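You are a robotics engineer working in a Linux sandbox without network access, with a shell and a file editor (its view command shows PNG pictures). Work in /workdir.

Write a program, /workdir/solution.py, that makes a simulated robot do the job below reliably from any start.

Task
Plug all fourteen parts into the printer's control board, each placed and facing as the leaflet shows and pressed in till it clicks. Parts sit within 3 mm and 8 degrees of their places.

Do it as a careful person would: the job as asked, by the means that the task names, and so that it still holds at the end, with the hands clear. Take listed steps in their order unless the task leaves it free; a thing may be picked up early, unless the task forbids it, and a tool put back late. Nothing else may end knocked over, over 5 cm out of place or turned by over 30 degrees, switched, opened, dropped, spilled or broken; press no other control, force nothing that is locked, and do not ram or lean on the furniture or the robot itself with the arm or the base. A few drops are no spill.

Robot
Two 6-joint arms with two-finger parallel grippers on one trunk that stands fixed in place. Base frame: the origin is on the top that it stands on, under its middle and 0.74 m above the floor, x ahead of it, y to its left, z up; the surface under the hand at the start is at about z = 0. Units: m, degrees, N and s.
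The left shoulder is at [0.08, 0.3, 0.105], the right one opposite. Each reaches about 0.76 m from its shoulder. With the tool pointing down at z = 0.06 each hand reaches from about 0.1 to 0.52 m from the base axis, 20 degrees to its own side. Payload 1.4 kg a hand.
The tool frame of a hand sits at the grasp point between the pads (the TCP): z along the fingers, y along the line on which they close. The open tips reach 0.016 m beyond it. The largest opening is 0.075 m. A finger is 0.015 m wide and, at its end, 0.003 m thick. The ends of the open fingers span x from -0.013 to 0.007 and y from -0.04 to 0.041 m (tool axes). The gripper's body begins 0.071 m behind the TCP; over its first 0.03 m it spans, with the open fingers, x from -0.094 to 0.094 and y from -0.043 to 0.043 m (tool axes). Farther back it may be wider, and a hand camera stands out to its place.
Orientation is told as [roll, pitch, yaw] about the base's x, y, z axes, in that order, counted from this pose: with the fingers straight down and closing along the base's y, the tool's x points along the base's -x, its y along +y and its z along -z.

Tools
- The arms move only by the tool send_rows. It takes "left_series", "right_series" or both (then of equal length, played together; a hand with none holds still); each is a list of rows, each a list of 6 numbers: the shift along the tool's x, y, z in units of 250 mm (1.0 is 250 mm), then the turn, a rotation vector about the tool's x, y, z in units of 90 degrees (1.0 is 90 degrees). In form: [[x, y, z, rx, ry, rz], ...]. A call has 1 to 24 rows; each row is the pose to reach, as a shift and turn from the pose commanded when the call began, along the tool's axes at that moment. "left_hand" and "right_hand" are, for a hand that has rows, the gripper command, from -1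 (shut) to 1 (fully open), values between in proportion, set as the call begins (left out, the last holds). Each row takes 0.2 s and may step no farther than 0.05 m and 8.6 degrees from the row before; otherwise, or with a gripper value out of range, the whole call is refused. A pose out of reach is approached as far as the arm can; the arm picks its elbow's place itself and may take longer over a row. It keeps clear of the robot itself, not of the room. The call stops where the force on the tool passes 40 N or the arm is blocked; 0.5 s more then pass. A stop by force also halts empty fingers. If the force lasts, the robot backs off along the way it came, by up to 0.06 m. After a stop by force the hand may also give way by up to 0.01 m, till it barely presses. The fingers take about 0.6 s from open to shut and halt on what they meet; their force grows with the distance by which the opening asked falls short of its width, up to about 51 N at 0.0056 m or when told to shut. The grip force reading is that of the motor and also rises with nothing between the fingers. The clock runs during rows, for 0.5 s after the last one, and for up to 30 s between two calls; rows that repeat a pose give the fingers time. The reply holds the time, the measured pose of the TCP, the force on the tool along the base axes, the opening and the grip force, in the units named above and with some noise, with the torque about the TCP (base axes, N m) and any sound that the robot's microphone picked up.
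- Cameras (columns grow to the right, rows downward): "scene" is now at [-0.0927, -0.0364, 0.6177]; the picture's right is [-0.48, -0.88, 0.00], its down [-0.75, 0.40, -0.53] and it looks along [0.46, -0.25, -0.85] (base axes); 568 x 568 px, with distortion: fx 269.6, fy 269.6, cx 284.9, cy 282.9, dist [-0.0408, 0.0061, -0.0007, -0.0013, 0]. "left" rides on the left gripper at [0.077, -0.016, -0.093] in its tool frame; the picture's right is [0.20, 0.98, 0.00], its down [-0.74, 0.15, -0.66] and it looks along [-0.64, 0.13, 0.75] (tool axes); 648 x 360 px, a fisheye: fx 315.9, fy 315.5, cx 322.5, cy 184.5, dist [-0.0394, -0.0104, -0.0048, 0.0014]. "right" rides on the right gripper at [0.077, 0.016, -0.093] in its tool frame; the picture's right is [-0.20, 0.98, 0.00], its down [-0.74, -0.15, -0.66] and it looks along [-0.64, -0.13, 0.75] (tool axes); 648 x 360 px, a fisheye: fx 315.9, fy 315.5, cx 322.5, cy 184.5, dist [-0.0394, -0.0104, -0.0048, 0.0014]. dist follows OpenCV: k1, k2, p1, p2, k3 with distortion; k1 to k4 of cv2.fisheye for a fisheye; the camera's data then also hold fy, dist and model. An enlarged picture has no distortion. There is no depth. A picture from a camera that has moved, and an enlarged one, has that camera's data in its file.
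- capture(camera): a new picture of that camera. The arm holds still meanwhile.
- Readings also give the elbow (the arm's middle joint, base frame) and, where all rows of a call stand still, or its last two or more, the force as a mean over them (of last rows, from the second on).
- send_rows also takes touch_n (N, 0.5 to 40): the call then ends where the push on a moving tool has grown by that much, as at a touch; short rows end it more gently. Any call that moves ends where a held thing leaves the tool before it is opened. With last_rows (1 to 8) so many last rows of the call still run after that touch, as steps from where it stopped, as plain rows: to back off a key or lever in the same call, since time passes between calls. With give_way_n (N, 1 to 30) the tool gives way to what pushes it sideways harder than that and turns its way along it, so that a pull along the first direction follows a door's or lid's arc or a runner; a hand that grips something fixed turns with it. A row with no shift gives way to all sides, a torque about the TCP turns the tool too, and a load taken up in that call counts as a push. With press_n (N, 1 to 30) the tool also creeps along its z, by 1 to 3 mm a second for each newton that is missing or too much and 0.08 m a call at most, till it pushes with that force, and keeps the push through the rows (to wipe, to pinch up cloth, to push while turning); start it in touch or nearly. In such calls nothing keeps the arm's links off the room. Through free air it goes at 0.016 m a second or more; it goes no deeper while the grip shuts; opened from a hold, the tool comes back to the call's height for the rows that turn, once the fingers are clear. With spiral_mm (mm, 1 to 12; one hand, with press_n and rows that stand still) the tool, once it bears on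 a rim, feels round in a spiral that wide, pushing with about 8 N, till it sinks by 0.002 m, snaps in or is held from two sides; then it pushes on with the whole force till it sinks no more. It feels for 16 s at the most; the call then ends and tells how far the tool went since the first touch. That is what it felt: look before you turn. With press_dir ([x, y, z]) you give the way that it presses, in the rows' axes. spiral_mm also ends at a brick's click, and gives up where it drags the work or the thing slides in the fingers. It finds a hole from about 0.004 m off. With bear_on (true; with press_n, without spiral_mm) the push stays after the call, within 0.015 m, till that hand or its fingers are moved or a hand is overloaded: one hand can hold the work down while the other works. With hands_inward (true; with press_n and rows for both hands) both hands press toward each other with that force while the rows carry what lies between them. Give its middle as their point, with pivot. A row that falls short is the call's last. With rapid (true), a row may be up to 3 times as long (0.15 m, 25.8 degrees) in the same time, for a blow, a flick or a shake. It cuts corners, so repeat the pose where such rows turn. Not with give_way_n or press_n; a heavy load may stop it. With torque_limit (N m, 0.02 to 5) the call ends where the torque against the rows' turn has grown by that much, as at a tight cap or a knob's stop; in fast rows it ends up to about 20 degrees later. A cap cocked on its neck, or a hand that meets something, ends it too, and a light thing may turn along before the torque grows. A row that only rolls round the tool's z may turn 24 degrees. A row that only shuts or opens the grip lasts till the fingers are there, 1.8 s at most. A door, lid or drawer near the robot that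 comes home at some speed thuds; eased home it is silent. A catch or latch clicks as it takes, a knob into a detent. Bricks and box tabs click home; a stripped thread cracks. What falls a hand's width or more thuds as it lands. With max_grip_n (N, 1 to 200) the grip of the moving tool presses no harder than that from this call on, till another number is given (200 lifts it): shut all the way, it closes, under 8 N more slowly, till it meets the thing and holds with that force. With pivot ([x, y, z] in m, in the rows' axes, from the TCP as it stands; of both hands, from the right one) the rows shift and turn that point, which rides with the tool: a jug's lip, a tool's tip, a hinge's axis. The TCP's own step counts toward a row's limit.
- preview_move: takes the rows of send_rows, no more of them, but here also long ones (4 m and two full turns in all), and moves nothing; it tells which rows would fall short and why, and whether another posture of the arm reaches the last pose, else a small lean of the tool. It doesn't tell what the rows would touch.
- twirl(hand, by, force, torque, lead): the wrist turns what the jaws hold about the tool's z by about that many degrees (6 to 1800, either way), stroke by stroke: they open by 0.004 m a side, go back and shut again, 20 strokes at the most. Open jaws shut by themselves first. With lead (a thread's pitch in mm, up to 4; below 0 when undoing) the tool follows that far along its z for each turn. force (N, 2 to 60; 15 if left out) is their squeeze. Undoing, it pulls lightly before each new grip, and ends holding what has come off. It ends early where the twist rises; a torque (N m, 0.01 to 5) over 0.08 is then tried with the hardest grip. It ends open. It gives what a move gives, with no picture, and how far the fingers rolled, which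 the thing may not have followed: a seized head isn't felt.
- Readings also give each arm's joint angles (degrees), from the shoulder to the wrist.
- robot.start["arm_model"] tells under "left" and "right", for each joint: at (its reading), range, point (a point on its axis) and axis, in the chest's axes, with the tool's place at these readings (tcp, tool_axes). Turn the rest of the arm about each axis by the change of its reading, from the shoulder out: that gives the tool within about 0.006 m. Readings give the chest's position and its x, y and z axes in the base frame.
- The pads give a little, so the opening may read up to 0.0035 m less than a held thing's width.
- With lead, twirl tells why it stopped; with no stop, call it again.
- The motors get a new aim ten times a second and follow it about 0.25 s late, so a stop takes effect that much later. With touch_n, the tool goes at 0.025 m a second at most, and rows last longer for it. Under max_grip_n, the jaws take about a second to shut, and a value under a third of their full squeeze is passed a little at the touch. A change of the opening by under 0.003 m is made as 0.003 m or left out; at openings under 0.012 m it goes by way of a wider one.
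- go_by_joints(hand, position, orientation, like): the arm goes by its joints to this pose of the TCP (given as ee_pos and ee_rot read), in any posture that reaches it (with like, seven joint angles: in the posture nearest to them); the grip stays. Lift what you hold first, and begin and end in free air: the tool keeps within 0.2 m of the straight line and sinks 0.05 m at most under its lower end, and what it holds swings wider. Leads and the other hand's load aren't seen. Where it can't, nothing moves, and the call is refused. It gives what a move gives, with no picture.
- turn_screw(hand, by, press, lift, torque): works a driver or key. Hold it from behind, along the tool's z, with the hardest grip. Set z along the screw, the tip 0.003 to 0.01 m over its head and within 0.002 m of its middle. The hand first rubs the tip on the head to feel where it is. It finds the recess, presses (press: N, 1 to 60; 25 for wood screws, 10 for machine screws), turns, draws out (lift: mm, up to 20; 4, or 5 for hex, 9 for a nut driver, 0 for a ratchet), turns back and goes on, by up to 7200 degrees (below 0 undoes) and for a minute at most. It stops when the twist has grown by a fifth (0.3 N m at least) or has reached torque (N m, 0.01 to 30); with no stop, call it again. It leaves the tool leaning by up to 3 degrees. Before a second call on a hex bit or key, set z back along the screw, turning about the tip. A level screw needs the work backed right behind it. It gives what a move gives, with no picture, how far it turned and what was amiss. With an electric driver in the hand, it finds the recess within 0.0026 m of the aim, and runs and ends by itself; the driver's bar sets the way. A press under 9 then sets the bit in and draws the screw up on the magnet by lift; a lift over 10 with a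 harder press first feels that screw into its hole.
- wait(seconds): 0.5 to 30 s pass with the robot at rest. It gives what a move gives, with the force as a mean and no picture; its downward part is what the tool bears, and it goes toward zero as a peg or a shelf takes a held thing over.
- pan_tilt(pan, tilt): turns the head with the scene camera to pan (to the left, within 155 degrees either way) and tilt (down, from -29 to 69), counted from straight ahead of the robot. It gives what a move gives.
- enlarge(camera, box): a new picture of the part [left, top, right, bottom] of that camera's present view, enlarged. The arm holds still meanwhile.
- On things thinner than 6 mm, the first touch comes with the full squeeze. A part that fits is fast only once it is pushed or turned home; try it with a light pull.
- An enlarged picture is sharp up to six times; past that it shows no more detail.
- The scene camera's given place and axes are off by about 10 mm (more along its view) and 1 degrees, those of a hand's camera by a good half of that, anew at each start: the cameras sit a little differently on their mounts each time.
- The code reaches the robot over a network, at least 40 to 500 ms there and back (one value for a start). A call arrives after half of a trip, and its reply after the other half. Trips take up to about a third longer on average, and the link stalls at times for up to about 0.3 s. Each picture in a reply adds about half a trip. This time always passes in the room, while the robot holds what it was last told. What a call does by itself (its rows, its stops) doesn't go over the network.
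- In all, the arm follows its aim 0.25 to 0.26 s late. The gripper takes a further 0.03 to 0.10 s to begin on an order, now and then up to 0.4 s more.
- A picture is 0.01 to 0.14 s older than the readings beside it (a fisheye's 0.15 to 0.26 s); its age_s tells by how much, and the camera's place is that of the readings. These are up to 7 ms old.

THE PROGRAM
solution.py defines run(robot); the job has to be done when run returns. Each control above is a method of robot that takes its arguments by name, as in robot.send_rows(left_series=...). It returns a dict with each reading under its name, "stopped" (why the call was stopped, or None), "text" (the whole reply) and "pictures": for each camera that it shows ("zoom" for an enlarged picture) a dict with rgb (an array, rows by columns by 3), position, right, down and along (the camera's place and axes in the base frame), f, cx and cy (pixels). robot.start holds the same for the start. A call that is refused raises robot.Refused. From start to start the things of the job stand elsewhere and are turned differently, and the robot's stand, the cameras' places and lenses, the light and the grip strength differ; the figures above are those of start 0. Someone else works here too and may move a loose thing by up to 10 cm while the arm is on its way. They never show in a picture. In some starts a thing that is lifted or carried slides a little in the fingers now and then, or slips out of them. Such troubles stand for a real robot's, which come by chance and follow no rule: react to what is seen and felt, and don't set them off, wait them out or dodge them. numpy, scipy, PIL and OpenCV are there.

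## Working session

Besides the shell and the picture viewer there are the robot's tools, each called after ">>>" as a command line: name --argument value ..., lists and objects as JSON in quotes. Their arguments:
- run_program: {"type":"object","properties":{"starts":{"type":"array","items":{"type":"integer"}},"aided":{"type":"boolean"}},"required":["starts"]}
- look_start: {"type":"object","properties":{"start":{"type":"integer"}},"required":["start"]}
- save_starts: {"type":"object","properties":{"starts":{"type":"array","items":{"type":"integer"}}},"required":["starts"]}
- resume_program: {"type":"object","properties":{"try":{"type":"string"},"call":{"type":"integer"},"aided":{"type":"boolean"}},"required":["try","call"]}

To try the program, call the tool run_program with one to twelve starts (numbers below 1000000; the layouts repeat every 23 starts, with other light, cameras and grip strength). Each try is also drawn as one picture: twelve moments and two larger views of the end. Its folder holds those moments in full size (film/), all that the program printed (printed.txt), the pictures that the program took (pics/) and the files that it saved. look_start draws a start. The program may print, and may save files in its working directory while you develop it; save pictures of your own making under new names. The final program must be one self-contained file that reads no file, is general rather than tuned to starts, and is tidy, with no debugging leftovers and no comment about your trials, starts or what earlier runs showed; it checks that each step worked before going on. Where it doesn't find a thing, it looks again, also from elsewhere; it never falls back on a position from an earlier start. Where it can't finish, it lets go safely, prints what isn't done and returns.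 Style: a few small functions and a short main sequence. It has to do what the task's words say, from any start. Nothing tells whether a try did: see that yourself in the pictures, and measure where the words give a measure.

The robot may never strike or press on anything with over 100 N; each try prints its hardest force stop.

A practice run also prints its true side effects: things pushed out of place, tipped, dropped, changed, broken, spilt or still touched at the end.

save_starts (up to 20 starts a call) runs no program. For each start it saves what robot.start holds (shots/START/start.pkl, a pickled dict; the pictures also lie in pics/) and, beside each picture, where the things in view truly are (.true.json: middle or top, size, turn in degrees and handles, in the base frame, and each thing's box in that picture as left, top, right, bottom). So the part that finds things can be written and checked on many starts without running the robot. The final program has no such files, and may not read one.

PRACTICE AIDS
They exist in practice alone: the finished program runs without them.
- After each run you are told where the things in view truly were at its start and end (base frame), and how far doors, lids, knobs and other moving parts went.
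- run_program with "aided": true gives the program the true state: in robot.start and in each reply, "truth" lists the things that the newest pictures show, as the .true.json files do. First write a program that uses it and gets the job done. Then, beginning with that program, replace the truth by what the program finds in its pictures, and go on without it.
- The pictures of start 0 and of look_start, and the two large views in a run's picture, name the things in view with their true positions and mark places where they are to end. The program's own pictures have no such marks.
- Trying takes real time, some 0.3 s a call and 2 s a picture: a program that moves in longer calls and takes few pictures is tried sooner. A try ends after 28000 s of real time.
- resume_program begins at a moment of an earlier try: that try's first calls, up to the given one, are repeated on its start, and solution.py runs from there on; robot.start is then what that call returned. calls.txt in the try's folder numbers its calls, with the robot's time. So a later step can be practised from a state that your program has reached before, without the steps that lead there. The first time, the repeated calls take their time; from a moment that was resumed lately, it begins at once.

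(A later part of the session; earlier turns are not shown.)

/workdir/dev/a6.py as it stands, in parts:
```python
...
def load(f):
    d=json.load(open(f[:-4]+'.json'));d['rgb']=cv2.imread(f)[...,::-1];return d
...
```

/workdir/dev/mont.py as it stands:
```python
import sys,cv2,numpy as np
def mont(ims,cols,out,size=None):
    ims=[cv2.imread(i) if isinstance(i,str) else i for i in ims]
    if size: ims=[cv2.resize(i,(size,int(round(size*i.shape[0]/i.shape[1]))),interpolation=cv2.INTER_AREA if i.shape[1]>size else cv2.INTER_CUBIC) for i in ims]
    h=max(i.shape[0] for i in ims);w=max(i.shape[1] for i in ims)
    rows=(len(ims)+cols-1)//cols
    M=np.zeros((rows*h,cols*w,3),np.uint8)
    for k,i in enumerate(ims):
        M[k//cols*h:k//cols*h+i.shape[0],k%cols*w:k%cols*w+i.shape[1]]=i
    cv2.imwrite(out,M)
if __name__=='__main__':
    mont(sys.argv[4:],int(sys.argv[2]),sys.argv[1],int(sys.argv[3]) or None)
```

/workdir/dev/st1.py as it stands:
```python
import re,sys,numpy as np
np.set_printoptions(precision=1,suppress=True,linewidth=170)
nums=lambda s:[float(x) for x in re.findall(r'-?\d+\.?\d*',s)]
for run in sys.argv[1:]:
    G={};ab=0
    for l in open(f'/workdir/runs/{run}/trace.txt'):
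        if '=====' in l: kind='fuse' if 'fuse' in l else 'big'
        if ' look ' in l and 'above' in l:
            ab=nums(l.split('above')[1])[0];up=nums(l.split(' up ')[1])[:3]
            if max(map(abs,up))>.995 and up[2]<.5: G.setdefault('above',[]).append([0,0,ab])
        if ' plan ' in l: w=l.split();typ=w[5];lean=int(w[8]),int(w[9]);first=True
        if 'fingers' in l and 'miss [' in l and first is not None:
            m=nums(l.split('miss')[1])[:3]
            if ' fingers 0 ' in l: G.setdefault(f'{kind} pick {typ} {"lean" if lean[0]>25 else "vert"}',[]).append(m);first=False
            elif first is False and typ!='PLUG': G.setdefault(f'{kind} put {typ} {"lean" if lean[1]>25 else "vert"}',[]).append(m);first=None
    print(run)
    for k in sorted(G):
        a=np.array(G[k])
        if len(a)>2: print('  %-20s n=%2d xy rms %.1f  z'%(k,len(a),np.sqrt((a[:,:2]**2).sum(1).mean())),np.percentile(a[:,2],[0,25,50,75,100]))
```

```bash
cd /workdir && cat src/g_job.py src/h_main.py dev/hooks.py; cat dev/x4.py dev/tr.sh dev/pr.py dev/runlog.py dev/sub.py dev/build.sh
```

```text
# ---------------------------------------------------------------- handling

# The downward and sideways forces, in N, with which a part is worked in.
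PRESSES = [(4, 4), (7, 7), (15, 4), (23, 3), (31, 3)]


def let_go(job, arm, width):
    """Open as wide as there is room for, and draw the hand up."""
    arm.load, room = np.zeros((1, 3)), job.room()
    wide = room.clearance(arm.tool(), width + 14, 2) > min(room.clearance(arm.tool(), width + 6, 2), 1) - 0.5
    arm.fingers_to(max(width + (14 if wide else 6), 13))
    arm.glide(lifted(arm.tool(), HOVER), 8)


def take(job, arm, kind, move):
    """Grip the part and lift it."""
    low = job.room().clearance(move.tool, move.opening, 0) < 2
    arm.travel(job.room((kind, move.tool @ inv(move.hold))), arm.solve(lifted(move.tool, HOVER)), move.opening, SHAKE)
    arm.reach(lifted(move.tool, -1.0 * low))
    if norm(arm.miss(move.tool)) < 5:
        arm.fingers_to(0)
    if not -4 < arm.opening - move.width < 2.5:
        let_go(job, arm, move.opening - 6)
        raise Hitch("the fingers didn't get the part")
    arm.load = place(inv(move.hold), kind.points[::8])
    arm.glide(lifted(move.tool, HOVER), 8)
    if arm.miss(move.tool)[2] < HOVER / 2:
        arm.glide(lifted(move.tool, 2 * HOVER), 8)


def put(job, arm, tool, width):
    """Set the held part down."""
    arm.travel(job.room(), arm.solve(lifted(tool, HOVER)), None, SHAKE)
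    arm.reach(lifted(tool, -0.7))
    let_go(job, arm, width)


def in_hand(picture, tool, kind, hold):
    """The pose of the held part, which may have slid or turned between the pads."""
    closing = abs(hold[:3, 1])
    slides = [tool @ nudge(np.array([0, 0, deep, 0, tilt * DEGREE, 0]), PAD) @ inv(hold)
              for deep, tilt in product((0, 5), (0, -12, 12))]
    fits = [fit([picture], kind, T, (3, 2, 1, 0.6, 0.4), np.r_[1.5 - 0.7 * closing, 2 + 2 * closing])[0] for T in slides]
    rates = np.array([rate([picture], kind, T) for T in fits])
    best = np.argmax(rates[:, 0] + 0.1 * rates[0, 1] * (np.arange(len(fits)) == 0))
    if rates[best, 0] < rates[best, 1] / 5 or rate_flips(picture, kind, fits[best])[3] > rates[best, 0] + 100:
        raise Hitch("the part isn't held as it should be")
    return fits[best]


def aim_at_socket(job, arm, kind, move):
    """From one picture of the held part over its socket, the pose of the tool that seats it."""
    picture = arm.picture(job.seated + job.loose, place(move.goal, UP * 25), 55)
    T = in_hand(picture, arm.tool(), kind, move.hold)
    picture.things.append((kind, T))
    grip = inv(T) @ picture.camera
    information, match = register([picture], (3, 2, 1, 0.6), (1, 0.3))
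    if match > 0.3:
        arm.learn(picture, information)
    tool = arm.tool() @ arm.lens() @ inv(picture.camera) @ move.goal @ grip @ inv(arm.lens())
    if not reaches(arm, tool) or job.room().clearance(tool, move.width, 0) < -3:
        raise Hitch("the part has slid too far in the fingers")
    return tool


def press(arm, tool, point, force, sway):
    """Push a point on the tool down, twisting to and fro about it while a sideways push circles round."""
    turns = np.radians(np.arange(45, 721, 45))
    size = np.minimum(np.minimum(turns, turns[-1] - turns) / 2, 1)
    twists = [nudge(np.r_[np.zeros(5), a], place(tool, point)) @ tool for a in size * np.sin(1.5 * turns) * sway / 120]
    forces = np.stack([sway * size * np.cos(turns), sway * size * np.sin(turns), np.full(len(turns), -force)], 1)
    arm.send(arm.solve(np.array(twists)) + leaning(arm.solve(tool), point, forces))


def work_in(arm, kind, move, tool):
    """Work the part into its socket, ever more firmly, or lightly into a holder. Says whether it is home."""
    arm.heard, point = "", inv(move.hold)[:3, 3]
    with suppress(Hitch):
        for force, sway in PRESSES if move.plugs else PRESSES[:1]:
            if force > 20 and arm.miss(tool)[2] > kind.depth - 1.5:
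                break
            press(arm, tool, point, force, sway)
            if snapped(arm):
                break
    arm.send(arm.solve(tool) + SHORT_SHAKE[4:])
    return snapped(arm) or arm.miss(tool)[2] < (0.3 if move.plugs else 4)


def snapped(arm):
    return "snap" in arm.heard or "click" in arm.heard


def insert(job, arm, kind, move):
    """Put the held part into its socket or holder, and let go of it once it is home."""
    arm.travel(job.room(), arm.solve(lifted(move.goal @ move.hold, HOVER)))
    for attempt in range(3):
        tool = shift(job.random.normal(0, 0.5 * attempt, 3) * [1, 1, 0]) @ aim_at_socket(job, arm, kind, move)
        arm.glide(lifted(tool, kind.depth + 4.5))
        arm.settle(lifted(tool, kind.depth + 4.5), 0.8)
        arm.glide(tool, 3)
        if work_in(arm, kind, move, tool):
            return let_go(job, arm, move.width)
        arm.glide(lifted(tool, HOVER))
        arm.send(arm.aim + SHORT_SHAKE)
    raise Hitch("the part doesn't go in")


def carry_out(job, kind, move):
    """Make a move. After a hitch, a part that is still held goes back to where it came from."""
    arm = job.arms[0]
    try:
        take(job, arm, kind, move)
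        if move.plugs or move.goal[2, 2] > 0.9 and kind in HOLDERS:
            insert(job, arm, kind, move)
        else:
            put(job, arm, move.goal @ move.hold, move.width)
    except Hitch:
        with suppress(Hitch):
            if arm.load.any() and arm.opening > 1.5:
                put(job, arm, move.tool, move.width)
        if arm.load.any() or arm.opening < 10:
            let_go(job, arm, move.width)
        raise


# ---------------------------------------------------------------- the job

def sits(job, kind, seat):
    """Whether a part that was pressed home is seen in its place, facing the right way; else where it is."""
    T = seat
    with suppress(Hitch):
        T = look(job, kind, seat)
    return apart((kind, T), (kind, seat)) < 5 and angle(T, seat) < 20, T


def install(job, kind, seat):
    """Move a part of this kind till it is plugged in. Says whether it is."""
    hitches = 0
    for attempt in range(14):
        try:
            T = find(job, kind, seat)
        except Hitch:
            continue
        if T is None:
            return False
        try:
            whims = job.random.uniform(0, 10 * hitches + 10 * max(attempt - 3, 0), SLOPES)
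            move = Planner(job.arms[0], job.room(), kind, T, seat, whims).next_move()
            carry_out(job, kind, move)
            done, T = sits(job, kind, move.goal) if move.plugs else (False, move.goal)
            if done:
                job.seated.append((kind, move.goal))
                return True
        except Hitch:
            hitches += 1
        job.loose.insert(0, (kind, T))
    return False


def run(robot):
    job, left = Job(robot), STEPS
    try:
        calibrate(job, job.arms[0])
        survey(job)
        for _ in range(2):
            left = [(kind, seat) for kind, seat in left if not install(job, kind, seat)]
        park(job, job.arms[0])
    except Hitch as hitch:
        print("Stopped:", hitch)
    print("Not plugged in: " + ", ".join(kind.name for kind, _ in left) if left else "All parts are plugged in.")

# ================= dev hooks
import time, pickle, re, base64, zlib, copy
np.set_printoptions(precision=1, suppress=True, linewidth=200)
DEV = dict(calls=0, t=0, n=0, log=[], t0=time.time(), job=None, file=open('trace.txt', 'a'), hitches=[], moves=0)
def say(*a): print('[%d %ds]' % (DEV['calls'], DEV['t']), *a, flush=True, file=DEV['file'])
def show6(T, about=np.zeros(3)): return offset(T, about) / UNITS
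def draw(p, things, size=420, gamma=.75):
    scale = size / p.size[0]
    im = cv2.resize((255 * np.clip(p.rgb[..., ::-1] / 255, 0, 1) ** gamma).astype(np.uint8), None, fx=scale, fy=scale, interpolation=cv2.INTER_AREA)
    for shape, T in things:
        for u, v in (p.project(place(T, shape.points[outline(p, shape, T)[0]])) + .5) * scale - .5:
            cv2.circle(im, (int(u * 16), int(v * 16)), 10, (0, 0, 255) if shape is BENCH else (0, 255, 255), -1, cv2.LINE_AA, 4)
    return im
def keep(tag, p, things, size=420):
    im = draw(p, things, size); cv2.putText(im, f'{p.call} {tag}', (4, 16), 0, .55, (255, 255, 255), 2); cv2.imwrite(f'v{p.call:04d}_{tag.split()[0]}.jpg', im)
KL = list(dict.fromkeys(k for k, _ in STEPS))
def pack(p): return dict(call=p.call, camera=p.camera0, things=[(KL.index(s) if s in KL else -1 if s is BENCH else -2, T) for s, T in p.things], opening=p.opening, gains=p.gains)
class Spy:
    def __init__(s, robot): s.robot = robot; s.start = robot.start; s.Refused = robot.Refused
    def __getattr__(s, name):
        def call(**kw):
            r = getattr(s.robot, name)(**kw); DEV['calls'] += 1; DEV['t'] = r.get('time', DEV['t']); DEV['reply'] = r
            odd = [l for l in r.get('text', '').split('\n') if l and not re.match(r'(left|right|chest|head|time)', l)]
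            if name == 'send_rows' and odd: say('   text:', odd)
            if r.get('truth') is not None: DEV['truth'] = r['truth']
            return r
        return call
def wrap(owner, name):
    def deco(f):
        old = owner[name] if isinstance(owner, dict) else getattr(owner, name)
        new = lambda *a, **k: f(old, *a, **k)
        owner.__setitem__(name, new) if isinstance(owner, dict) else setattr(owner, name, new)
    return deco
G_ = globals()
@wrap(Hitch, '__init__')
def _(old, h, *a):
    old(h, *a); say('HITCH', *a); DEV['hitches'].append('%d:%s' % (DEV['calls'], str(a[0])[:28]))
@wrap(Picture, '__init__')
def _(old, p, data, gains, *a):
    old(p, data, gains, *a); p.call = DEV['calls']; p.gains = gains; p.opening = 75
@wrap(Arm, 'picture')
def _(old, arm, *a):
    p = old(arm, *a); p.camera0 = p.camera; p.opening = arm.opening; DEV.setdefault('pics', []).append(p); DEV['pics'] = DEV['pics'][-4:]; return p
@wrap(Job, 'scene_picture')
def _(old, job, *a):
    p = old(job, *a); p.camera0 = p.camera; DEV['job'] = job; return p
@wrap(G_, 'calibrate')
def _(old, job, arm):
    if arm.sightings: return
    old(job, arm); m = np.array([show6(arm.tool(q) @ arm.lens() @ s, BENCH.centre) for q, s, _ in arm.sightings])
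    say('calibrated', arm.side, len(m), 'rms', np.sqrt((m ** 2).mean(0)).round(2).tolist(), 'origin', job.origin, 'mount', arm.errors[18:] / UNITS)
@wrap(G_, 'gather')
def _(old, job, pictures, regions, kinds):
    t = time.time(); parts = old(job, pictures, regions, kinds)
    say('gather %.0fs' % (time.time() - t), ' '.join(f'{k.name.split()[0][:4]}{place(T, k.centre)[:2].round().astype(int).tolist()}'.replace(' ', '') for k, T in parts))
    for p in pictures: keep('survey', p, parts, 568); p.camera0 = p.camera
    DEV['log'].append(dict(what='gather', pictures=[pack(p) for p in pictures], origin=job.origin, parts=[(KL.index(k), T) for k, T in parts]))
    return parts
@wrap(G_, 'best_poses')
def _(old, pictures, kind, poses):
    DEV['best'] = old(pictures, kind, poses); return DEV['best']
@wrap(G_, 'rate_flips')
def _(old, *a):
    r = old(*a); DEV['flips'] = DEV.get('flips', 0) + r; return r
@wrap(G_, 'look')
def _(old, job, kind, guess):
    DEV['best'] = None; DEV['pics'] = []; DEV['flips'] = np.zeros(4); T = None
    try: T = old(job, kind, guess); return T
    finally:
        if DEV['best']:
            o, a, B = DEV['best'][0]; T = B if T is None else T; c = place(T, kind.centre); f = np.sort(DEV['flips'])
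            say('look', kind.name, 'odds', round(o), 'per %.1f' % (o / (a + 1)), 'at', c, 'moved', c - place(guess, kind.centre), 'up', T[2, :3].round(2).tolist(), 'turned %.0f' % angle(T, guess), 'above %.1f' % job.room().above(T, kind.points, -1), *(['lead %.0f in %d' % (f[-1] - f[-2], len(DEV['pics']))] if f.any() else []))
            for p in DEV['pics']: keep('look ' + kind.name, p, [(kind, T)], 320)
            DEV['log'].append(dict(what='look', pictures=[pack(p) for p in DEV['pics']], kind=KL.index(kind), guess=guess, T=T))
def lean_of(X): return round(np.degrees(np.arccos(min(1, -X[2, 2]))))
@wrap(Planner, 'next_move')
def _(old, P):
    t = time.time(); m = old(P); DEV['moves'] += 1
    say('plan %.0fs' % (time.time() - t), P.arm.side, 'PLUG' if m.plugs else 'UP' if m.goal[2, 2] > .9 else 'LAY', 'xyz'[abs(m.hold[:3, 1]).argmax()], 'lean', lean_of(m.tool), lean_of(m.goal @ m.hold), 'pad', place(m.hold, PAD), 'width %.1f open %.1f' % (m.width, m.opening), 'to', m.goal[:3, 3], 'q', np.degrees(P.arm.solve(m.tool)).round())
    return m
@wrap(Arm, 'glide')
def _(old, arm, T, *a):
    old(arm, T, *a); DEV['miss'] = arm.miss(T); DEV['target'] = T
@wrap(Arm, 'reach')
def _(old, arm, T):
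    old(arm, T); DEV['miss'] = arm.miss(T)
@wrap(Arm, 'fingers_to')
def _(old, arm, opening):
    m = DEV.get('miss'); before = arm.tool(); old(arm, opening)
    say('   fingers', round(opening), '->', round(arm.opening, 1), 'miss', m, 'shift', place(arm.tool(), PAD) - place(before, PAD), 'F', DEV['reply'][arm.side + '_ft_force'])
@wrap(Arm, 'settle')
def _(old, arm, T, within):
    c = DEV['calls']; old(arm, T, within); say('   settled in', DEV['calls'] - c, arm.miss(T))
@wrap(G_, 'in_hand')
def _(old, p, tool, kind, hold):
    T = None
    try: T = old(p, tool, kind, hold); return T
    finally:
        S = tool @ inv(hold) if T is None else T; o, a = rate([p], kind, S); DEV['held'] = S
        say('   in hand', show6(inv(tool) @ S @ hold, PAD), 'odds %.0f per %.1f' % (o, o / (a + 1)))
        DEV['log'].append(dict(what='hand', pictures=[pack(p)], kind=KL.index(kind), tool=tool, hold=hold, T=S))
@wrap(G_, 'register')
def _(old, pictures, *a):
    r = old(pictures, *a); DEV['match'] = r[1]; return r
@wrap(G_, 'aim_at_socket')
def _(old, job, arm, kind, move):
    try: return old(job, arm, kind, move)
    finally:
        p = DEV['pics'][-1]; E = p.camera0 @ inv(p.camera); p.camera = p.camera0; DEV['log'][-1].update(goal=move.goal, E=E)
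        say('   board', show6(E, move.goal[:3, 3]), '%.2f' % DEV['match'])
        p.things = p.things[1:2]; keep('hand ' + kind.name, p, [(kind, DEV['held']), (BENCH, E)], 640)
@wrap(G_, 'press')
def _(old, arm, tool, point, force, sway):
    before = arm.miss(tool)
    try: old(arm, tool, point, force, sway)
    finally: say('   press', force, sway, 'miss', before, '->', arm.miss(tool), 'turn', show6(arm.tool() @ inv(tool))[3:], 'open %.1f' % arm.opening, 'Fz', DEV['reply'][arm.side + '_ft_force'][2])
def freeze(job):
    arms = []
    for a in job.arms:
        d = {k: v for k, v in vars(a).items() if k != 'robot'}; d['wide'] = {k: v for k, v in vars(a.wide).items() if k != 'rgb'}; arms.append(d)
    d = {k: v for k, v in vars(job).items() if k != 'robot'}; d['arms'] = arms
    for n in ('loose', 'seated'): d[n] = [(KL.index(k), T) for k, T in d[n]]
    return base64.b85encode(zlib.compress(pickle.dumps((d, DEV['calls'])))).decode()
def thaw(text, robot):
    d, DEV['calls'] = pickle.loads(zlib.decompress(base64.b85decode(text))); job = Job.__new__(Job); arms = []
    for a in d['arms']:
        arm = Arm.__new__(Arm); w = Picture.__new__(Picture); vars(w).update(a['wide']); vars(arm).update(a, robot=robot, wide=w); arms.append(arm)
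    for n in ('loose', 'seated'): d[n] = [(KL[k], T) for k, T in d[n]]
    vars(job).update(d, robot=robot, arms=arms); return job
@wrap(G_, 'install')
def _(old, job, kind, seat):
    say('=====', kind.name, len(job.seated) + 1); open(f's{DEV["calls"]}.state', 'w').write(freeze(job))
    n, m = len(DEV['hitches']), DEV['moves']; r = old(job, kind, seat)
    DEV.setdefault('brief', []).append(f'{kind.name.split()[0][:4]}{DEV["moves"] - m}' + ('' if r else ' FAILED') + (str(DEV['hitches'][n:][:5]) if DEV['hitches'][n:] else ''))
    pickle.dump(DEV['log'], open('log.pkl', 'wb')); return r
def dump(): pickle.dump(DEV['log'], open('log.pkl', 'wb')); print(' '.join(DEV.get('brief', [])), '| sim %.0f real %.0f s' % (DEV['t'], time.time() - DEV['t0']))
@wrap(G_, 'run')
def _(old, robot):
    try: old(Spy(robot))
    finally: dump()


def run(robot):
    job = Job(Spy(robot))
    try:
        calibrate(job, job.arms[0]); survey(job)
        for k in (0, 6, 9, 13, 12): install(job, *STEPS[k])
    finally: dump()
#!/bin/bash
# tr.sh RUN FROM TO [pattern]
awk -v a=$2 -v b=$3 '{n=substr($1,2)+0; if(n>=a&&n<=b) print}' /workdir/runs/$1/trace.txt | grep -E "${4:-.}" | sed -E 's/^\[([0-9]+) [0-9]+s\] */\1 /; s/\[ +/[/g; s/ +/ /g; s/ \]/]/g; s/(-?)0\.( |\])/0\2/g' | cut -c1-${W:-150}
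import sys,re
for run in sys.argv[1:]:
    out=[];cur=None;kind=plan=''
    for l in open(f'/workdir/runs/{run}/trace.txt'):
        n=int(l.split()[0][1:]);nums=lambda s:[float(x) for x in re.findall(r'-?\d+\.?\d*',s)]
        if '=====' in l: kind=l.split()[3][:4]
        if ' plan ' in l: plan=l.split()[5][0]+l.split()[6]
        if 'in hand' in l: cur=dict(n=n,k=kind,p=plan,h=nums(l.split('in hand')[1])[:6],z=[],s='',b=0,t=None);out.append(cur)
        if cur is None: continue
        if re.search(r'\]\s+board \[',l): cur['b']=float(l.split()[-1])
        if ' press ' in l: v=nums(l.split('press')[1]);cur['z'].append(v[7]);cur['t']=v[8:11];cur['xy']=v[5:7];cur['last']=n
        if 'heard' in l and n<cur.get('last',n)+6: cur['s']+=' '+l.split('heard:')[1].strip("']\n ")+('+%d'%(n-cur['last']-1) if n>cur.get('last',n)+0 and len(cur['z'])==5 else '')
    print(run,'|'.join('%d %s%s z%s xy%s t%s%s'%(c['n'],c['k'],c['p'][1],','.join('%.0f'%z for z in c['z']),','.join('%.0f'%z for z in c['xy']),','.join('%.0f'%z for z in c['t']),c['s']) for c in out if c['p'][0]=='P' and c['z'] and c['b']>.25))
from lib import *
KL=list(dict.fromkeys(k for k,_ in STEPS))
class Run:
    def __init__(s,name):
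        s.dir=glob.glob(f'/workdir/runs/{name}*')[0] if '_' not in name else f'/workdir/runs/{name}'
        s.log=pickle.load(open(s.dir+'/log.pkl','rb'))
        calls=[int(l.split()[0]) for l in open(s.dir+'/calls.txt') if l.split()[-1] in('capture','enlarge')]
        files=sorted((f for f in glob.glob(s.dir+'/pics/*.png') if not os.path.basename(f).startswith('000_')),key=lambda f:int(os.path.basename(f).split('_')[0]))
        s.files=dict(zip(calls[len(calls)-len(files):],files))
    def data(s,call):
        f=s.files[call];d=json.load(open(f[:-3]+'json'));d['rgb']=cv2.imread(f)[...,::-1];return d
    def pic(s,e):
        things=[(KL[k] if k>=0 else BENCH if k==-1 else fingers(round(e['opening'])),T) for k,T in e['things']]
        p=Picture(s.data(e['call']),e['gains'],e['camera'],things);p.call=e['call'];return p
    def entries(s,what,kind=None):
        return [dict(e,pictures=[s.pic(p) for p in e['pictures']]) for e in s.log if e['what']==what and (kind is None or KL[e['kind']] is kind)]
def crop(im,p,c,r):
    u,v=p.project(c);h=int(r*p.f[0]/norm(c-p.camera[:3,3]));s=len(im)/p.size[0];return cv2.getRectSubPix(im,(int(2*h*s),)*2,(float(u*s),float(v*s)))
def sub(f,a,b):
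    f='/workdir/'+f;s=open(f).read();assert s.count(a)==1,(f,a,s.count(a));open(f,'w').write(s.replace(a,b))
A,B,C,D,E,F,G,H=['src/'+n+'.py' for n in 'a_geometry b_vision c_room d_arm e_plan f_look g_job h_main'.split()]
#!/bin/bash
cd /workdir; cat src/[a-y]_*.py "$@" > solution.py; python3 -m py_compile solution.py && wc -l solution.py
```

View /workdir/start0/pics/000_scene.png

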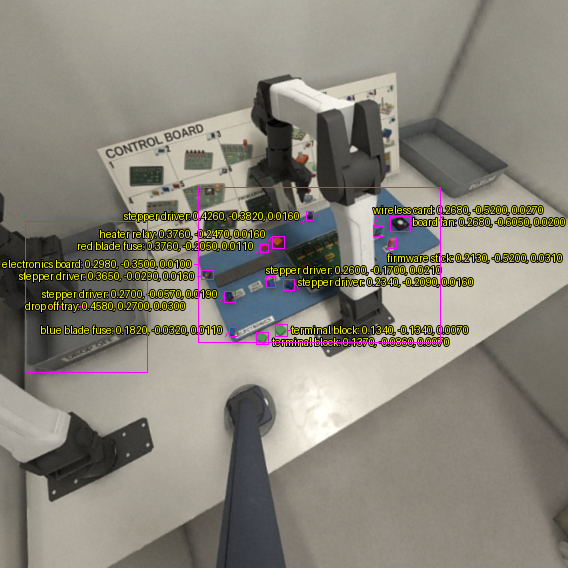

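```bash
cd /workdir && python3 dev/pr.py 016_start2 016_start4 016_start5 | tr '|' '\n' | cut -c1-110; python3 dev/st1.py 2>&1 | tail -30; cat dev/p1.py dev/lib.py
```

```text
016_start2 65 stepx z2,1,1,-1 xy0,0 t0,0,0 snap
108 stepx z2,1,-0 xy0,-1 t-0,0,-0 snap
168 stepx z1,1,0,-1 xy0,0 t-0,-0,0 snap pop
230 stepx z1,1,0,-1,-2 xy-0,0 t0,0,-0
243 stepx z1,1,1,-0,-2 xy-2,-0 t0,0,0 snap+1
330 stepy z1,1,-0,-2 xy-1,-3 t-1,0,0 snap
438 stepx z1,1,1,-0 xy0,0 t0,0,-0 snap pop
484 heaty z2,1,-0,-2,-7 xy-4,2 t1,1,0
1582 termy z2,2,2,0 xy-2,1 t0,0,-0 snap
1642 termx z2,2,1,-0 xy0,-0 t-0,-0,0 snap
1670 wirey z4,2,-1 xy-0,-1 t-0,-0,0 snap
1698 firmx z4,2,1,-3 xy2,-1 t0,-0,0 snap
1791 redx z4,-3,-3,-3,-5 xy-21,-8 t-2,5,1
016_start4 63 stepx z1,1,0,-1,-4 xy-3,-0 t-0,1,0
77 stepx z2,1,1,-0,-2 xy-3,-2 t-0,1,-0
91 stepx z6,2,1,0,-1 xy-29,-7 t-2,7,0
121 stepx z2,1,0,-2 xy-0,-0 t-0,0,-0 snap
166 stepx z1,0,-0,-3 xy-0,0 t-0,0,0 snap
211 stepx z1,1,-0,-1,-3 xy-3,1 t0,1,0
224 stepx z1,1,-0,-1,-4 xy-3,0 t0,1,0
236 stepx z0,0,-0,-1,-4 xy-3,-0 t-0,1,-0
269 stepy z-0,-1,-2,-4 xy-2,-2 t-0,1,0 snap
315 stepx z5,-1,-1,-3,-4 xy-26,-2 t-1,6,0
342 stepx z1,1,0,-2 xy0,1 t0,-0,0 snap
405 stepx z6,5,4,3,-1 xy-13,4 t1,3,0
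418 stepx z1,1,-0,-1,-3 xy-2,1 t0,1,0
433 stepx z1,0,-0,-1,-2 xy-2,-0 t-0,1,0
463 stepx z5,0,-1,-2,-4 xy-2,1 t0,1,-0
478 stepx z1,0,-1,-1,-4 xy-3,1 t0,1,-0
490 stepx z1,0,-0,-1,-3 xy-1,1 t1,0,-0
519 stepx z1,1,-0,-2 xy-1,1 t0,0,-0 snap
597 heaty z4,3,1,-2,-6 xy-4,2 t1,2,0
659 heaty z6,4,3,-1 xy-2,2 t1,0,0 snap
1370 termy z3,2,1 xy-0,0 t-0,-0,-0 snap', 'stops so far: 1, the hardest at 40 N
1452 termy z9,3,2 xy-1,2 t1,0,-0 snap', 'stops so far: 1, the hardest at 40 N
1683 firmx z6,4,0 xy-1,1 t0,0,0 snap', 'stops so far: 1, the hardest at 40 N
1928 bluex z6,5,4,-1 xy-0,0 t0,0,0 snap', 'stops so far: 2, the hardest at 40 N
2004 yelly z7,5,3,0 xy-0,-0 t0,0,-0 snap', 'stops so far: 2, the hardest at 40 N
016_start5 129 stepx z2,2,0 xy0,1 t0,-0,-0 snap
219 stepx z2,1,0 xy-0,0 t0,-0,0 snap
283 stepx z2,2,0 xy0,0 t0,-0,-0 snap
312 stepx z1,1,-0 xy1,-0 t0,0,-0 snap
371 stepx z1,1,0,-0,-3 xy1,1 t0,0,-0 snap+0
433 heaty z6,4,2,-2 xy-0,-3 t-0,0,0 snap
499 redy z6,4,2,-0 xy-1,-2 t-0,0,-0 snap
580 bluex z5,4,3,-0 xy0,1 t0,-0,0 snap
702 yellx z7,5,4,1 xy-1,2 t0,0,-0 snap
733 boarx z2,1,1,-0 xy0,-0 t0,-0,-0 snap
796 termy z2,2,1,-1,-2 xy-4,2 t1,1,-0
812 termy z7,8,6 xy8,2 t0,-2,0
826 termy z2,2,1,-1,-2 xy-4,-0 t0,1,0
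859 termy z4,2,1,0,-2 xy-5,4 t2,2,-0
874 termy z2,2,2,1,-1 xy-3,1 t0,1,0
890 termy z4,2,1,0,-1 xy-3,4 t2,1,-0
921 termy z3,3,2,-0 xy-3,-0 t-0,1,0 snap
985 termy z2,2,1,-0,-2 xy-4,-1 t-0,1,0 snap pop+0 snap+1
1064 firmx z5,3,2,-0,-3 xy-3,1 t1,0,-0
from lib import *
import sys
class R: pass
def layout(s,rng):
    th={}
    for c in ('scene','right','left'):
        for t in json.load(open(f'../shots/{s}/pics/000_{c}.true.json'))['things']: th[t['name'],tuple(t['centre'])]=t
    th=list(th.values());o=np.array([t for t in th if t['name']=='wireless card'][0]['centre'])*1000*[1,1,0]-[10,-170,0]
    K={k.name.split()[0]:k for k,_ in STEPS};K['heater']=RELAY;parts=[]
    for t in th:
        k=K.get(t['name'].split()[0])
        if k is None: continue
        c=np.array(t['centre'])*1000-o
        if t['tilt']==0 and k in(CARD,STICK,FAN): Rm=spin(2,-90)
        else: Rm=spin(2,rng.uniform(0,360))@spin(1 if k in(DRIVER,RELAY) else 0,rng.choice([-1,1])*t['tilt'])
        T=pose(Rm,c-Rm@k.centre)
        if k not in(CARD,STICK,FAN): T[2,3]-=Room(o,[]).above(T,k.points,0)
        parts.append((k,T))
    return o,parts
def settle_pose(room,k,G):
    R=G[:3,:3];a=abs(R[2]).argmax();v=R[:,a]*np.sign(R[2,a])
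    if a==2 and k in HOLDERS and R[2,2]>0: return G
    T=nudge(np.r_[0,0,0,unit(np.cross(v,UP))*np.arccos(min(1,v[2]))],place(G,k.centre))@G;T[2,3]-=room.above(T,k.points,0);return T
if __name__=='__main__':
  for s in map(int,sys.argv[1:]):
    rng=np.random.default_rng(s);o,parts=layout(s,rng);r=R();r.start=pickle.load(open(f'../shots/{s}/start.pkl','rb'));arm=Arm(r,'right',o);done=[];out=[];t0=time.time()
    for k,seat in STEPS:
        c=[i for i,p in enumerate(parts) if p[0] is k]
        if not c: continue
        T=parts.pop(c[0])[1];room=Room(o,parts+done);txt=k.name.split()[0][:4]+'@%d'%norm((T[:3,3]-arm.foot[:3,3])[:2])
        if len(arm.views(room,place(T,k.centre),60)[0])==0: txt+=' NOVIEW'
        for n in range(5):
            try: m=Planner(arm,room,k,T,seat,np.zeros(432)).next_move()
            except Hitch: txt+=' NONE';break
            lean=lambda X:round(np.degrees(np.arccos(min(1,-X[2,2]))))
            txt+=' %s%s%d/%d'%('P' if m.plugs else 'U' if m.goal[2,2]>.8 else 'L','xyz'[abs(m.hold[:3,1]).argmax()],lean(m.tool),lean(m.goal@m.hold))+('' if m.plugs else 't%d'%round(np.degrees(np.arccos(abs(m.goal[2,:3]).max()))))
            if m.plugs: txt+='z%.0f'%place(m.hold,np.array([0,0,15.7]))[2];break
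            T=settle_pose(room,k,m.goal)
        done.append((k,seat));out.append(txt)
    out=[t for t in out if len(t.split())>4 or 'NO' in t or '-v' in os.environ.get('V','')];print(s,round(time.time()-t0),'|'.join(out))
import os,glob,pickle,time,json
os.environ['OMP_NUM_THREADS']='1';os.environ['OPENBLAS_NUM_THREADS']='1'
exec(compile(''.join(open(f).read() for f in sorted(glob.glob('/workdir/src/[a-y]_*.py'))),'/tmp/all.py','exec'))
open('/tmp/all.py','w').write(''.join(open(f).read() for f in sorted(glob.glob('/workdir/src/[a-y]_*.py'))))
from mont import mont
np.set_printoptions(precision=2,suppress=True,linewidth=180)
def draw(p,things,scale=1,col=(0,255,255),gamma=.75):
    im=cv2.resize((255*np.clip(p.rgb[...,::-1]/255,0,1)**gamma).astype(np.uint8),None,fx=scale,fy=scale,interpolation=cv2.INTER_CUBIC)
    for shape,T in things:
        for u,v in (p.project(place(T,shape.points[outline(p,shape,T)[0]]))+.5)*scale-.5: cv2.circle(im,(int(u*16),int(v*16)),int(16*max(.6,len(im)/450)),col,-1,cv2.LINE_AA,4)
    return im
```

```bash
cd /workdir && W=200 dev/tr.sh 016_start5 0 200 | head -90; ls runs/016_start5 | head -20; cat runs/016_start5/printed.txt | tail -5
```

```text
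27 calibrated right 11 rms [0.53, 0.47, 0.78, 0.1, 0.23, 0.11] origin [270.1 -347.7 0] mount [-3.7 3.2 5.7 0.5 -0.6 0]
34 gather 21s heat[79,-137] term[-115,279] term[-45,191] step[34,135] step[154,289] step[136,179] yell[105,-44] blue[142,233] step[118,307] red[99,-8] wire[5,-164] step[123,84] firm[-45,-169]
34 ===== stepper driver 1
40 look stepper driver odds 963 per 2.1 at [35.7 136.4 15.8] moved [1.6 1. 0.1] up [1.0, -0.02, -0.01] turned 2 above 0.2 lead 543 in 2
40 plan 1s right LAY y lean 1 0 pad [2. 0 12.] width 20.4 open 34.4 to [-16.5 268.5 15.4] q [27. 8. 29. 56. -2. -44.]
45 fingers 0 -> 19.0 miss [-0.8 -1.1 0.8] shift [0 0 0] F [0.2, 0.6, 0.4]
51 fingers 34 -> 34.0 miss [-1.3 -0.4 0.7] shift [-0.1 0.1 0.1] F [-2.3, -1.9, -1.5]
57 look stepper driver odds 911 per 2.0 at [-25.1 260.7 14.6] moved [-0.1 0.7 -0.8] up [1.0, 0.01, -0.01] turned 1 above -0.9 lead 628 in 2
57 plan 0s right UP y lean 40 45 pad [1.2 0 9.1] width 20.4 open 34.4 to [-65.2 -220.2 8.6] q [50 -19. 61. 11. -4. 3.]
62 fingers 42 -> 42.0 miss [3.5 4.4 2.1] shift [-0.5 0.7 0.1] F [-0.5, 1.1, 1.3]
63 HITCH the fingers didn't get the part
69 look stepper driver odds 1006 per 2.1 at [-25.5 260 16.4] moved [-0.3 -0.7 1.8] up [1.0, 0.0, -0.01] turned 2 above 1.0 lead 711 in 2
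69 plan 0s right UP y lean 40 45 pad [-0.4 0 7.8] width 20.4 open 34.4 to [-65.2 -220.2 8.6] q [51. -19. 61. 11. -6. 5.]
74 fingers 0 -> 19.0 miss [1.7 1.3 1.5] shift [0.3 0 0] F [-0.7, -0.1, 2.8]
80 fingers 34 -> 34.0 miss [-0.2 2.6 8.] shift [-0.2 0 0.3] F [-0.6, 1.2, 4.5]
86 look stepper driver odds 741 per 1.6 at [-79.7 -227.2 17.3] moved [-15.4 -7.6 -3.3] up [-0.98, -0.21, -0.02] turned 97 above -0.1 lead 528 in 2
86 plan 1s right LAY y lean 12 0 pad [0 0 9.] width 20.4 open 34.4 to [-134.6 -214. 7.4] q [-70 24. 9. 73. -4. 78.]
91 fingers 0 -> 19.0 miss [-0.2 1.1 2.2] shift [0.7 -1.7 -0.1] F [0.2, -1.1, 0.4]
97 fingers 34 -> 34.0 miss [0 -0.2 1.5] shift [-0.2 -0.1 0] F [-0.8, 1.9, 0.6]
103 look stepper driver odds 848 per 1.9 at [-144.7 -220.2 8.7] moved [0.3 -0.2 1.2] up [-1.0, 0.0, 0.01] turned 1 above 1.1 lead 509 in 2
103 plan 1s right UP y lean 39 40 pad [0.4 0 7.8] width 20.4 open 34.4 to [-145.1 -239.5 1.2] q [-99. 33. 14. 72. 27. 44.]
108 fingers 0 -> 19.0 miss [0.2 1.1 5.3] shift [-0.1 -1.2 -0.7] F [2.1, 5.0, 4.1]
114 fingers 34 -> 34.0 miss [-0.9 0.7 0.9] shift [1. 0.3 -0.1] F [-0.3, 1.7, 2.3]
121 look stepper driver odds 571 per 1.5 at [-145.5 -242.9 12.4] moved [-0.9 -1.4 -0.6] up [0.11, -0.13, 0.99] turned 20 above -1.3 lead 682 in 2
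121 plan 0s right PLUG x lean 0 0 pad [0 -3. 11.] width 14.9 open 31.0 to [42. 76. 23.5] q [-69. 12. 25. 56. -3. -76.]
125 fingers 0 -> 14.0 miss [-0.6 -1.1 0.7] shift [-0.1 0.1 0.1] F [0.4, 0.7, 0.2]
129 in hand [-1.1 0.5 -0.2 0.1 0.7 0.3] odds 499 per 1.6
129 board [1.6 -0.2 -0.4 0 -0.3 -0.1] 0.54
132 settled in 2 [-0.1 0.6 -0.9]
134 press 4 4 miss [-0.7 0 1.7] -> [-0.4 0.4 1.8] turn [0 0 0.5] open 14.0 Fz 4.4
135 press 7 7 miss [-0.4 0.4 1.8] -> [-0.3 0.4 1.6] turn [0.1 0 0.1] open 14.0 Fz 6.6
136 text: ['heard: snap']
136 press 15 4 miss [-0.3 0.4 1.6] -> [0 1.2 0.4] turn [0.2 -0.1 0] open 14.0 Fz 14.3
138 fingers 29 -> 29.0 miss [-0.7 0 1.7] shift [0.4 -0.3 0] F [2.3, -0.3, 1.1]
143 look stepper driver odds 492 per 1.2 at [42.1 76.6 35.3] moved [0.1 0.6 -0.2] up [0.0, 0.01, 1.0] turned 1 above -0.6 lead 667 in 2
143 ===== stepper driver 2
147 look stepper driver odds 961 per 2.0 at [153.9 290.7 14.5] moved [0.2 1.6 -0.5] up [1.0, -0.03, -0.0] turned 3 above -1.2 lead 616 in 2
147 plan 0s right UP y lean 35 45 pad [3.9 1.1 22.1] width 13.7 open 27.7 to [-44.5 259.8 9.2] q [27. 21. 15. 30 23. -43.]
152 fingers 0 -> 12.7 miss [0.1 -0.3 -0.6] shift [0.2 -0.1 0] F [1.2, 1.1, 0.4]
158 fingers 28 -> 27.5 miss [-0.3 0.4 5.3] shift [-1.6 -2. 1.3] F [2.8, -1.0, 5.4]
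158 HITCH out of reach
164 HITCH the part isn't there
164 look stepper driver odds -614 per -1.9 at [134.9 303.2 13.9] moved [-19. 12.5 -0.7] up [0.32, -0.58, 0.75] turned 115 above -21.4
170 gather 10s heat[79,-137] firm[-37,-183] term[-48,191] term[-116,279] step[-43,258] step[136,179] yell[111,-49] blue[142,233] step[118,307] red[99,-8] wire[5,-163] step[123,84]
176 look stepper driver odds 940 per 2.0 at [118.6 308.9 14.] moved [0.9 1.6 -1.7] up [1.0, 0.0, 0.0] turned 3 above -1.5 lead 491 in 2
176 plan 1s right LAY y lean 0 0 pad [0 0 6.] width 20.4 open 34.4 to [-33.4 296.9 15.4] q [38. 45. -26. 74. -1. 5.]
181 fingers 0 -> 19.0 miss [1. 0.6 1.9] shift [0 -0.3 0.1] F [-1.9, -0.2, 0.2]
187 fingers 34 -> 34.0 miss [-0.2 0.3 1.6] shift [0 0 0] F [-0.2, -0.8, 1.1]
193 look stepper driver odds 945 per 2.1 at [-42.3 299. 15.6] moved [2.7 -1. 0.1] up [1.0, 0.01, 0.0] turned 1 above 0.0 lead 518 in 2
193 plan 1s right UP y lean 40 45 pad [0.4 0 8.4] width 20.4 open 34.4 to [-65.2 -220.2 8.6] q [71. 7. 33. 48. -40 82.]
198 fingers 0 -> 19.0 miss [-0.4 0.3 1.4] shift [0.1 0.1 0] F [0.3, 1.3, 0.6]
calls.txt
film
film.png
log.pkl
pics
printed.txt
s1002.state
s1051.state
s143.state
s234.state
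s299.state
s326.state
s34.state
s388.state
s448.state
s517.state
s597.state
s720.state
s750.state
s938.state
All parts are plugged in.
step6["63:the fingers didn't get the p"] step4['158:out of reach', "164:the part isn't there"] step3 step1 step3 heat3 red3 blue4["528:the fingers didn't get the p"] yell6["602:the part isn't there", '638:the part has slid too far in', "656:the fingers didn't get the p", "667:the fingers didn't get the p"] boar1 term5["840:the part doesn't go in", "902:the part doesn't go in"] term3 wire3["1013:the fingers didn't get the p", "1024:the fingers didn't get the p"] firm2["1110:the part doesn't go in"] | sim 3553 real 3203 s
```

```bash
cd /workdir && grep -h "heard" runs/016_start*/trace.txt | sed -E 's/.*text://' | sort | uniq -c | sort -rn | head; python3 dev/st1.py 016_start2 016_start4 016_start5 2>&1 | tail -20; python3 -c "
import json;d=json.load(open('shots/2/pics/000_scene.true.json'));print(d['things'][:2], [k for k in d])"; cat dev/mock.py
```

```text
     30  ['heard: snap']
      4  ['heard: pop']
      3  ['heard: snap', 'stops so far: 1, the hardest at 40 N']
      2  ['heard: snap', 'stops so far: 2, the hardest at 40 N']
      1  ['heard: pop, pop']
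  big pick PLUG vert   n=40 xy rms 1.2  z [-1.5 -0.2  0.6  0.9  2. ]
  big pick UP lean     n= 9 xy rms 1.6  z [0.8 1.6 1.7 2.7 3.4]
  big put LAY vert     n= 6 xy rms 2.6  z [1.4 1.5 2.  2.9 7.4]
  big put UP lean      n= 9 xy rms 2.4  z [0.7 1.9 2.9 6.7 8.9]
  fuse pick LAY vert   n=51 xy rms 1.2  z [-2.1  0.4  1.2  1.8  4. ]
  fuse pick UP lean    n= 3 xy rms 1.2  z [2.8 3.  3.1 3.2 3.3]
  fuse put LAY vert    n=51 xy rms 1.5  z [-2.1  1.   1.9  2.3  4. ]
  fuse put UP lean     n= 3 xy rms 1.9  z [3.1 3.5 4.  4.5 5.1]
016_start5
  above                n=26 xy rms 0.0  z [-1.6 -0.8  0.2  1.   2.2]
  big pick LAY vert    n= 8 xy rms 1.3  z [-0.5  0.3  0.5  1.1  2.2]
  big pick PLUG vert   n=16 xy rms 1.1  z [-1.5 -1.1 -0.2  0.6  3.8]
  big pick UP lean     n= 9 xy rms 1.7  z [-0.6  1.3  1.5  3.1  5.3]
  big put LAY vert     n= 8 xy rms 1.3  z [-0.3  1.3  1.6  1.6  1.9]
  big put UP lean      n= 9 xy rms 2.6  z [0.9 3.5 5.3 7.  8. ]
  fuse pick LAY vert   n= 4 xy rms 1.2  z [-0.4  0.8  1.5  2.8  5.4]
  fuse pick PLUG vert  n= 3 xy rms 1.8  z [-0.7 -0.6 -0.4  0.3  1. ]
  fuse pick UP lean    n= 4 xy rms 1.5  z [3.2 3.9 4.7 5.3 5.4]
  fuse put LAY vert    n= 4 xy rms 1.5  z [0.8 2.6 3.7 4.5 5.4]
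  fuse put UP lean     n= 4 xy rms 1.2  z [2.2 3.9 5.4 6.5 6.8]
[{'name': 'stepper driver', 'centre': [0.297, -0.03, 0.016], 'size': [0.015, 0.02, 0.024], 'yaw': -104.0, 'tilt': 90, 'foot_top_z': [0.008, 0.023], 'box': [217, 315, 228, 326]}, {'name': 'stepper driver', 'centre': [0.434, -0.046, 0.016], 'size': [0.015, 0.02, 0.024], 'yaw': 82.0, 'tilt': 90, 'foot_top_z': [0.008, 0.023], 'box': [207, 276, 217, 285]}] ['time_s', 'things']
"""Kinematic stand-in: python3 mock.py START [file]; pictures are the start's, with the camera's place updated."""
import os,sys,pickle,copy
os.environ['OMP_NUM_THREADS']='1';os.environ['OPENBLAS_NUM_THREADS']='1'
import numpy as np
from scipy.spatial.transform import Rotation as Rot
DOWN=np.diag([-1.,1,-1])
def P(R,p): T=np.eye(4);T[:3,:3]=R;T[:3,3]=p;return T
class Mock:
    class Refused(Exception): pass
    def __init__(s,n):
        s.start=pickle.load(open(f'/workdir/shots/{n}/start.pkl','rb'));s.t=0;s.calls=0;s.pics=0
        s.T={h:P(Rot.from_euler('xyz',s.start[h+'_ee_rot'],degrees=True).as_matrix()@DOWN,s.start[h+'_ee_pos']) for h in('left','right')};s.op=dict(left=.075,right=.075)
        s.X={h:np.linalg.inv(s.T[h])@P(np.array([p['right'],p['down'],p['along']]).T,p['position']) for h,p in s.start['pictures'].items() if h in s.T}
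    def reply(s):
        r=dict(s.start,time=s.t,pictures={},text='mock',stopped=None);s.calls+=1
        for h,T in s.T.items(): r[h+'_ee_pos']=list(T[:3,3]);r[h+'_ee_rot']=list(Rot.from_matrix(T[:3,:3]@DOWN).as_euler('xyz',degrees=True));r[h+'_opening']=s.op[h]
        return r
    def send_rows(s,**k):
        for h in s.T:
            if h+'_series' in k:
                rows=k[h+'_series'];assert 1<=len(rows)<=24,len(rows);last=np.eye(4)
                for r in rows:
                    M=P(Rot.from_rotvec(np.array(r[3:])*np.pi/2).as_matrix(),np.array(r[:3])/4);D=np.linalg.inv(last)@M;last=M
                    if np.linalg.norm(D[:3,3])>.05 or Rot.from_matrix(D[:3,:3]).magnitude()>.15: raise s.Refused('step')
                s.T[h]=s.T[h]@last;s.t+=.2*len(rows)+.7
                if h+'_hand' in k: s.op[h]=(k[h+'_hand']+1)*.0375
        return s.reply()
    def wait(s,seconds): s.t+=seconds;return s.reply()
    def pan_tilt(s,pan,tilt): return s.reply()
    def preview_move(s,**k): return s.reply()
    def pic(s,c):
        p=dict(s.start['pictures'][c]);s.pics+=1
        if c in s.T: C=s.T[c]@s.X[c];p.update(position=list(C[:3,3]),right=list(C[:3,0]),down=list(C[:3,1]),along=list(C[:3,2]))
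        return p
    def capture(s,camera): return dict(pictures={camera:s.pic(camera)})
    def enlarge(s,camera,box): assert box[2]>box[0] and box[3]>box[1];return dict(pictures={'zoom':s.pic(camera)})
if __name__=='__main__':
    import runpy;f=os.path.abspath(sys.argv[2] if len(sys.argv)>2 else '/workdir/solution.py');os.makedirs('/tmp/mock',exist_ok=True);os.chdir('/tmp/mock')
    g=runpy.run_path(f);G=g['run'].__globals__;G['slide_bench0']=G['slide_bench']
    G['slide_bench']=lambda p,s:None if p.fisheye else G['slide_bench0'](p,s)
    G['register']=lambda p,r,d:(np.diag([1e3]*3+[1e7]*3),.5)
    m=Mock(int(sys.argv[1]));g['run'](m);print('mock time',m.t,'calls',m.calls,'pics',m.pics)
```

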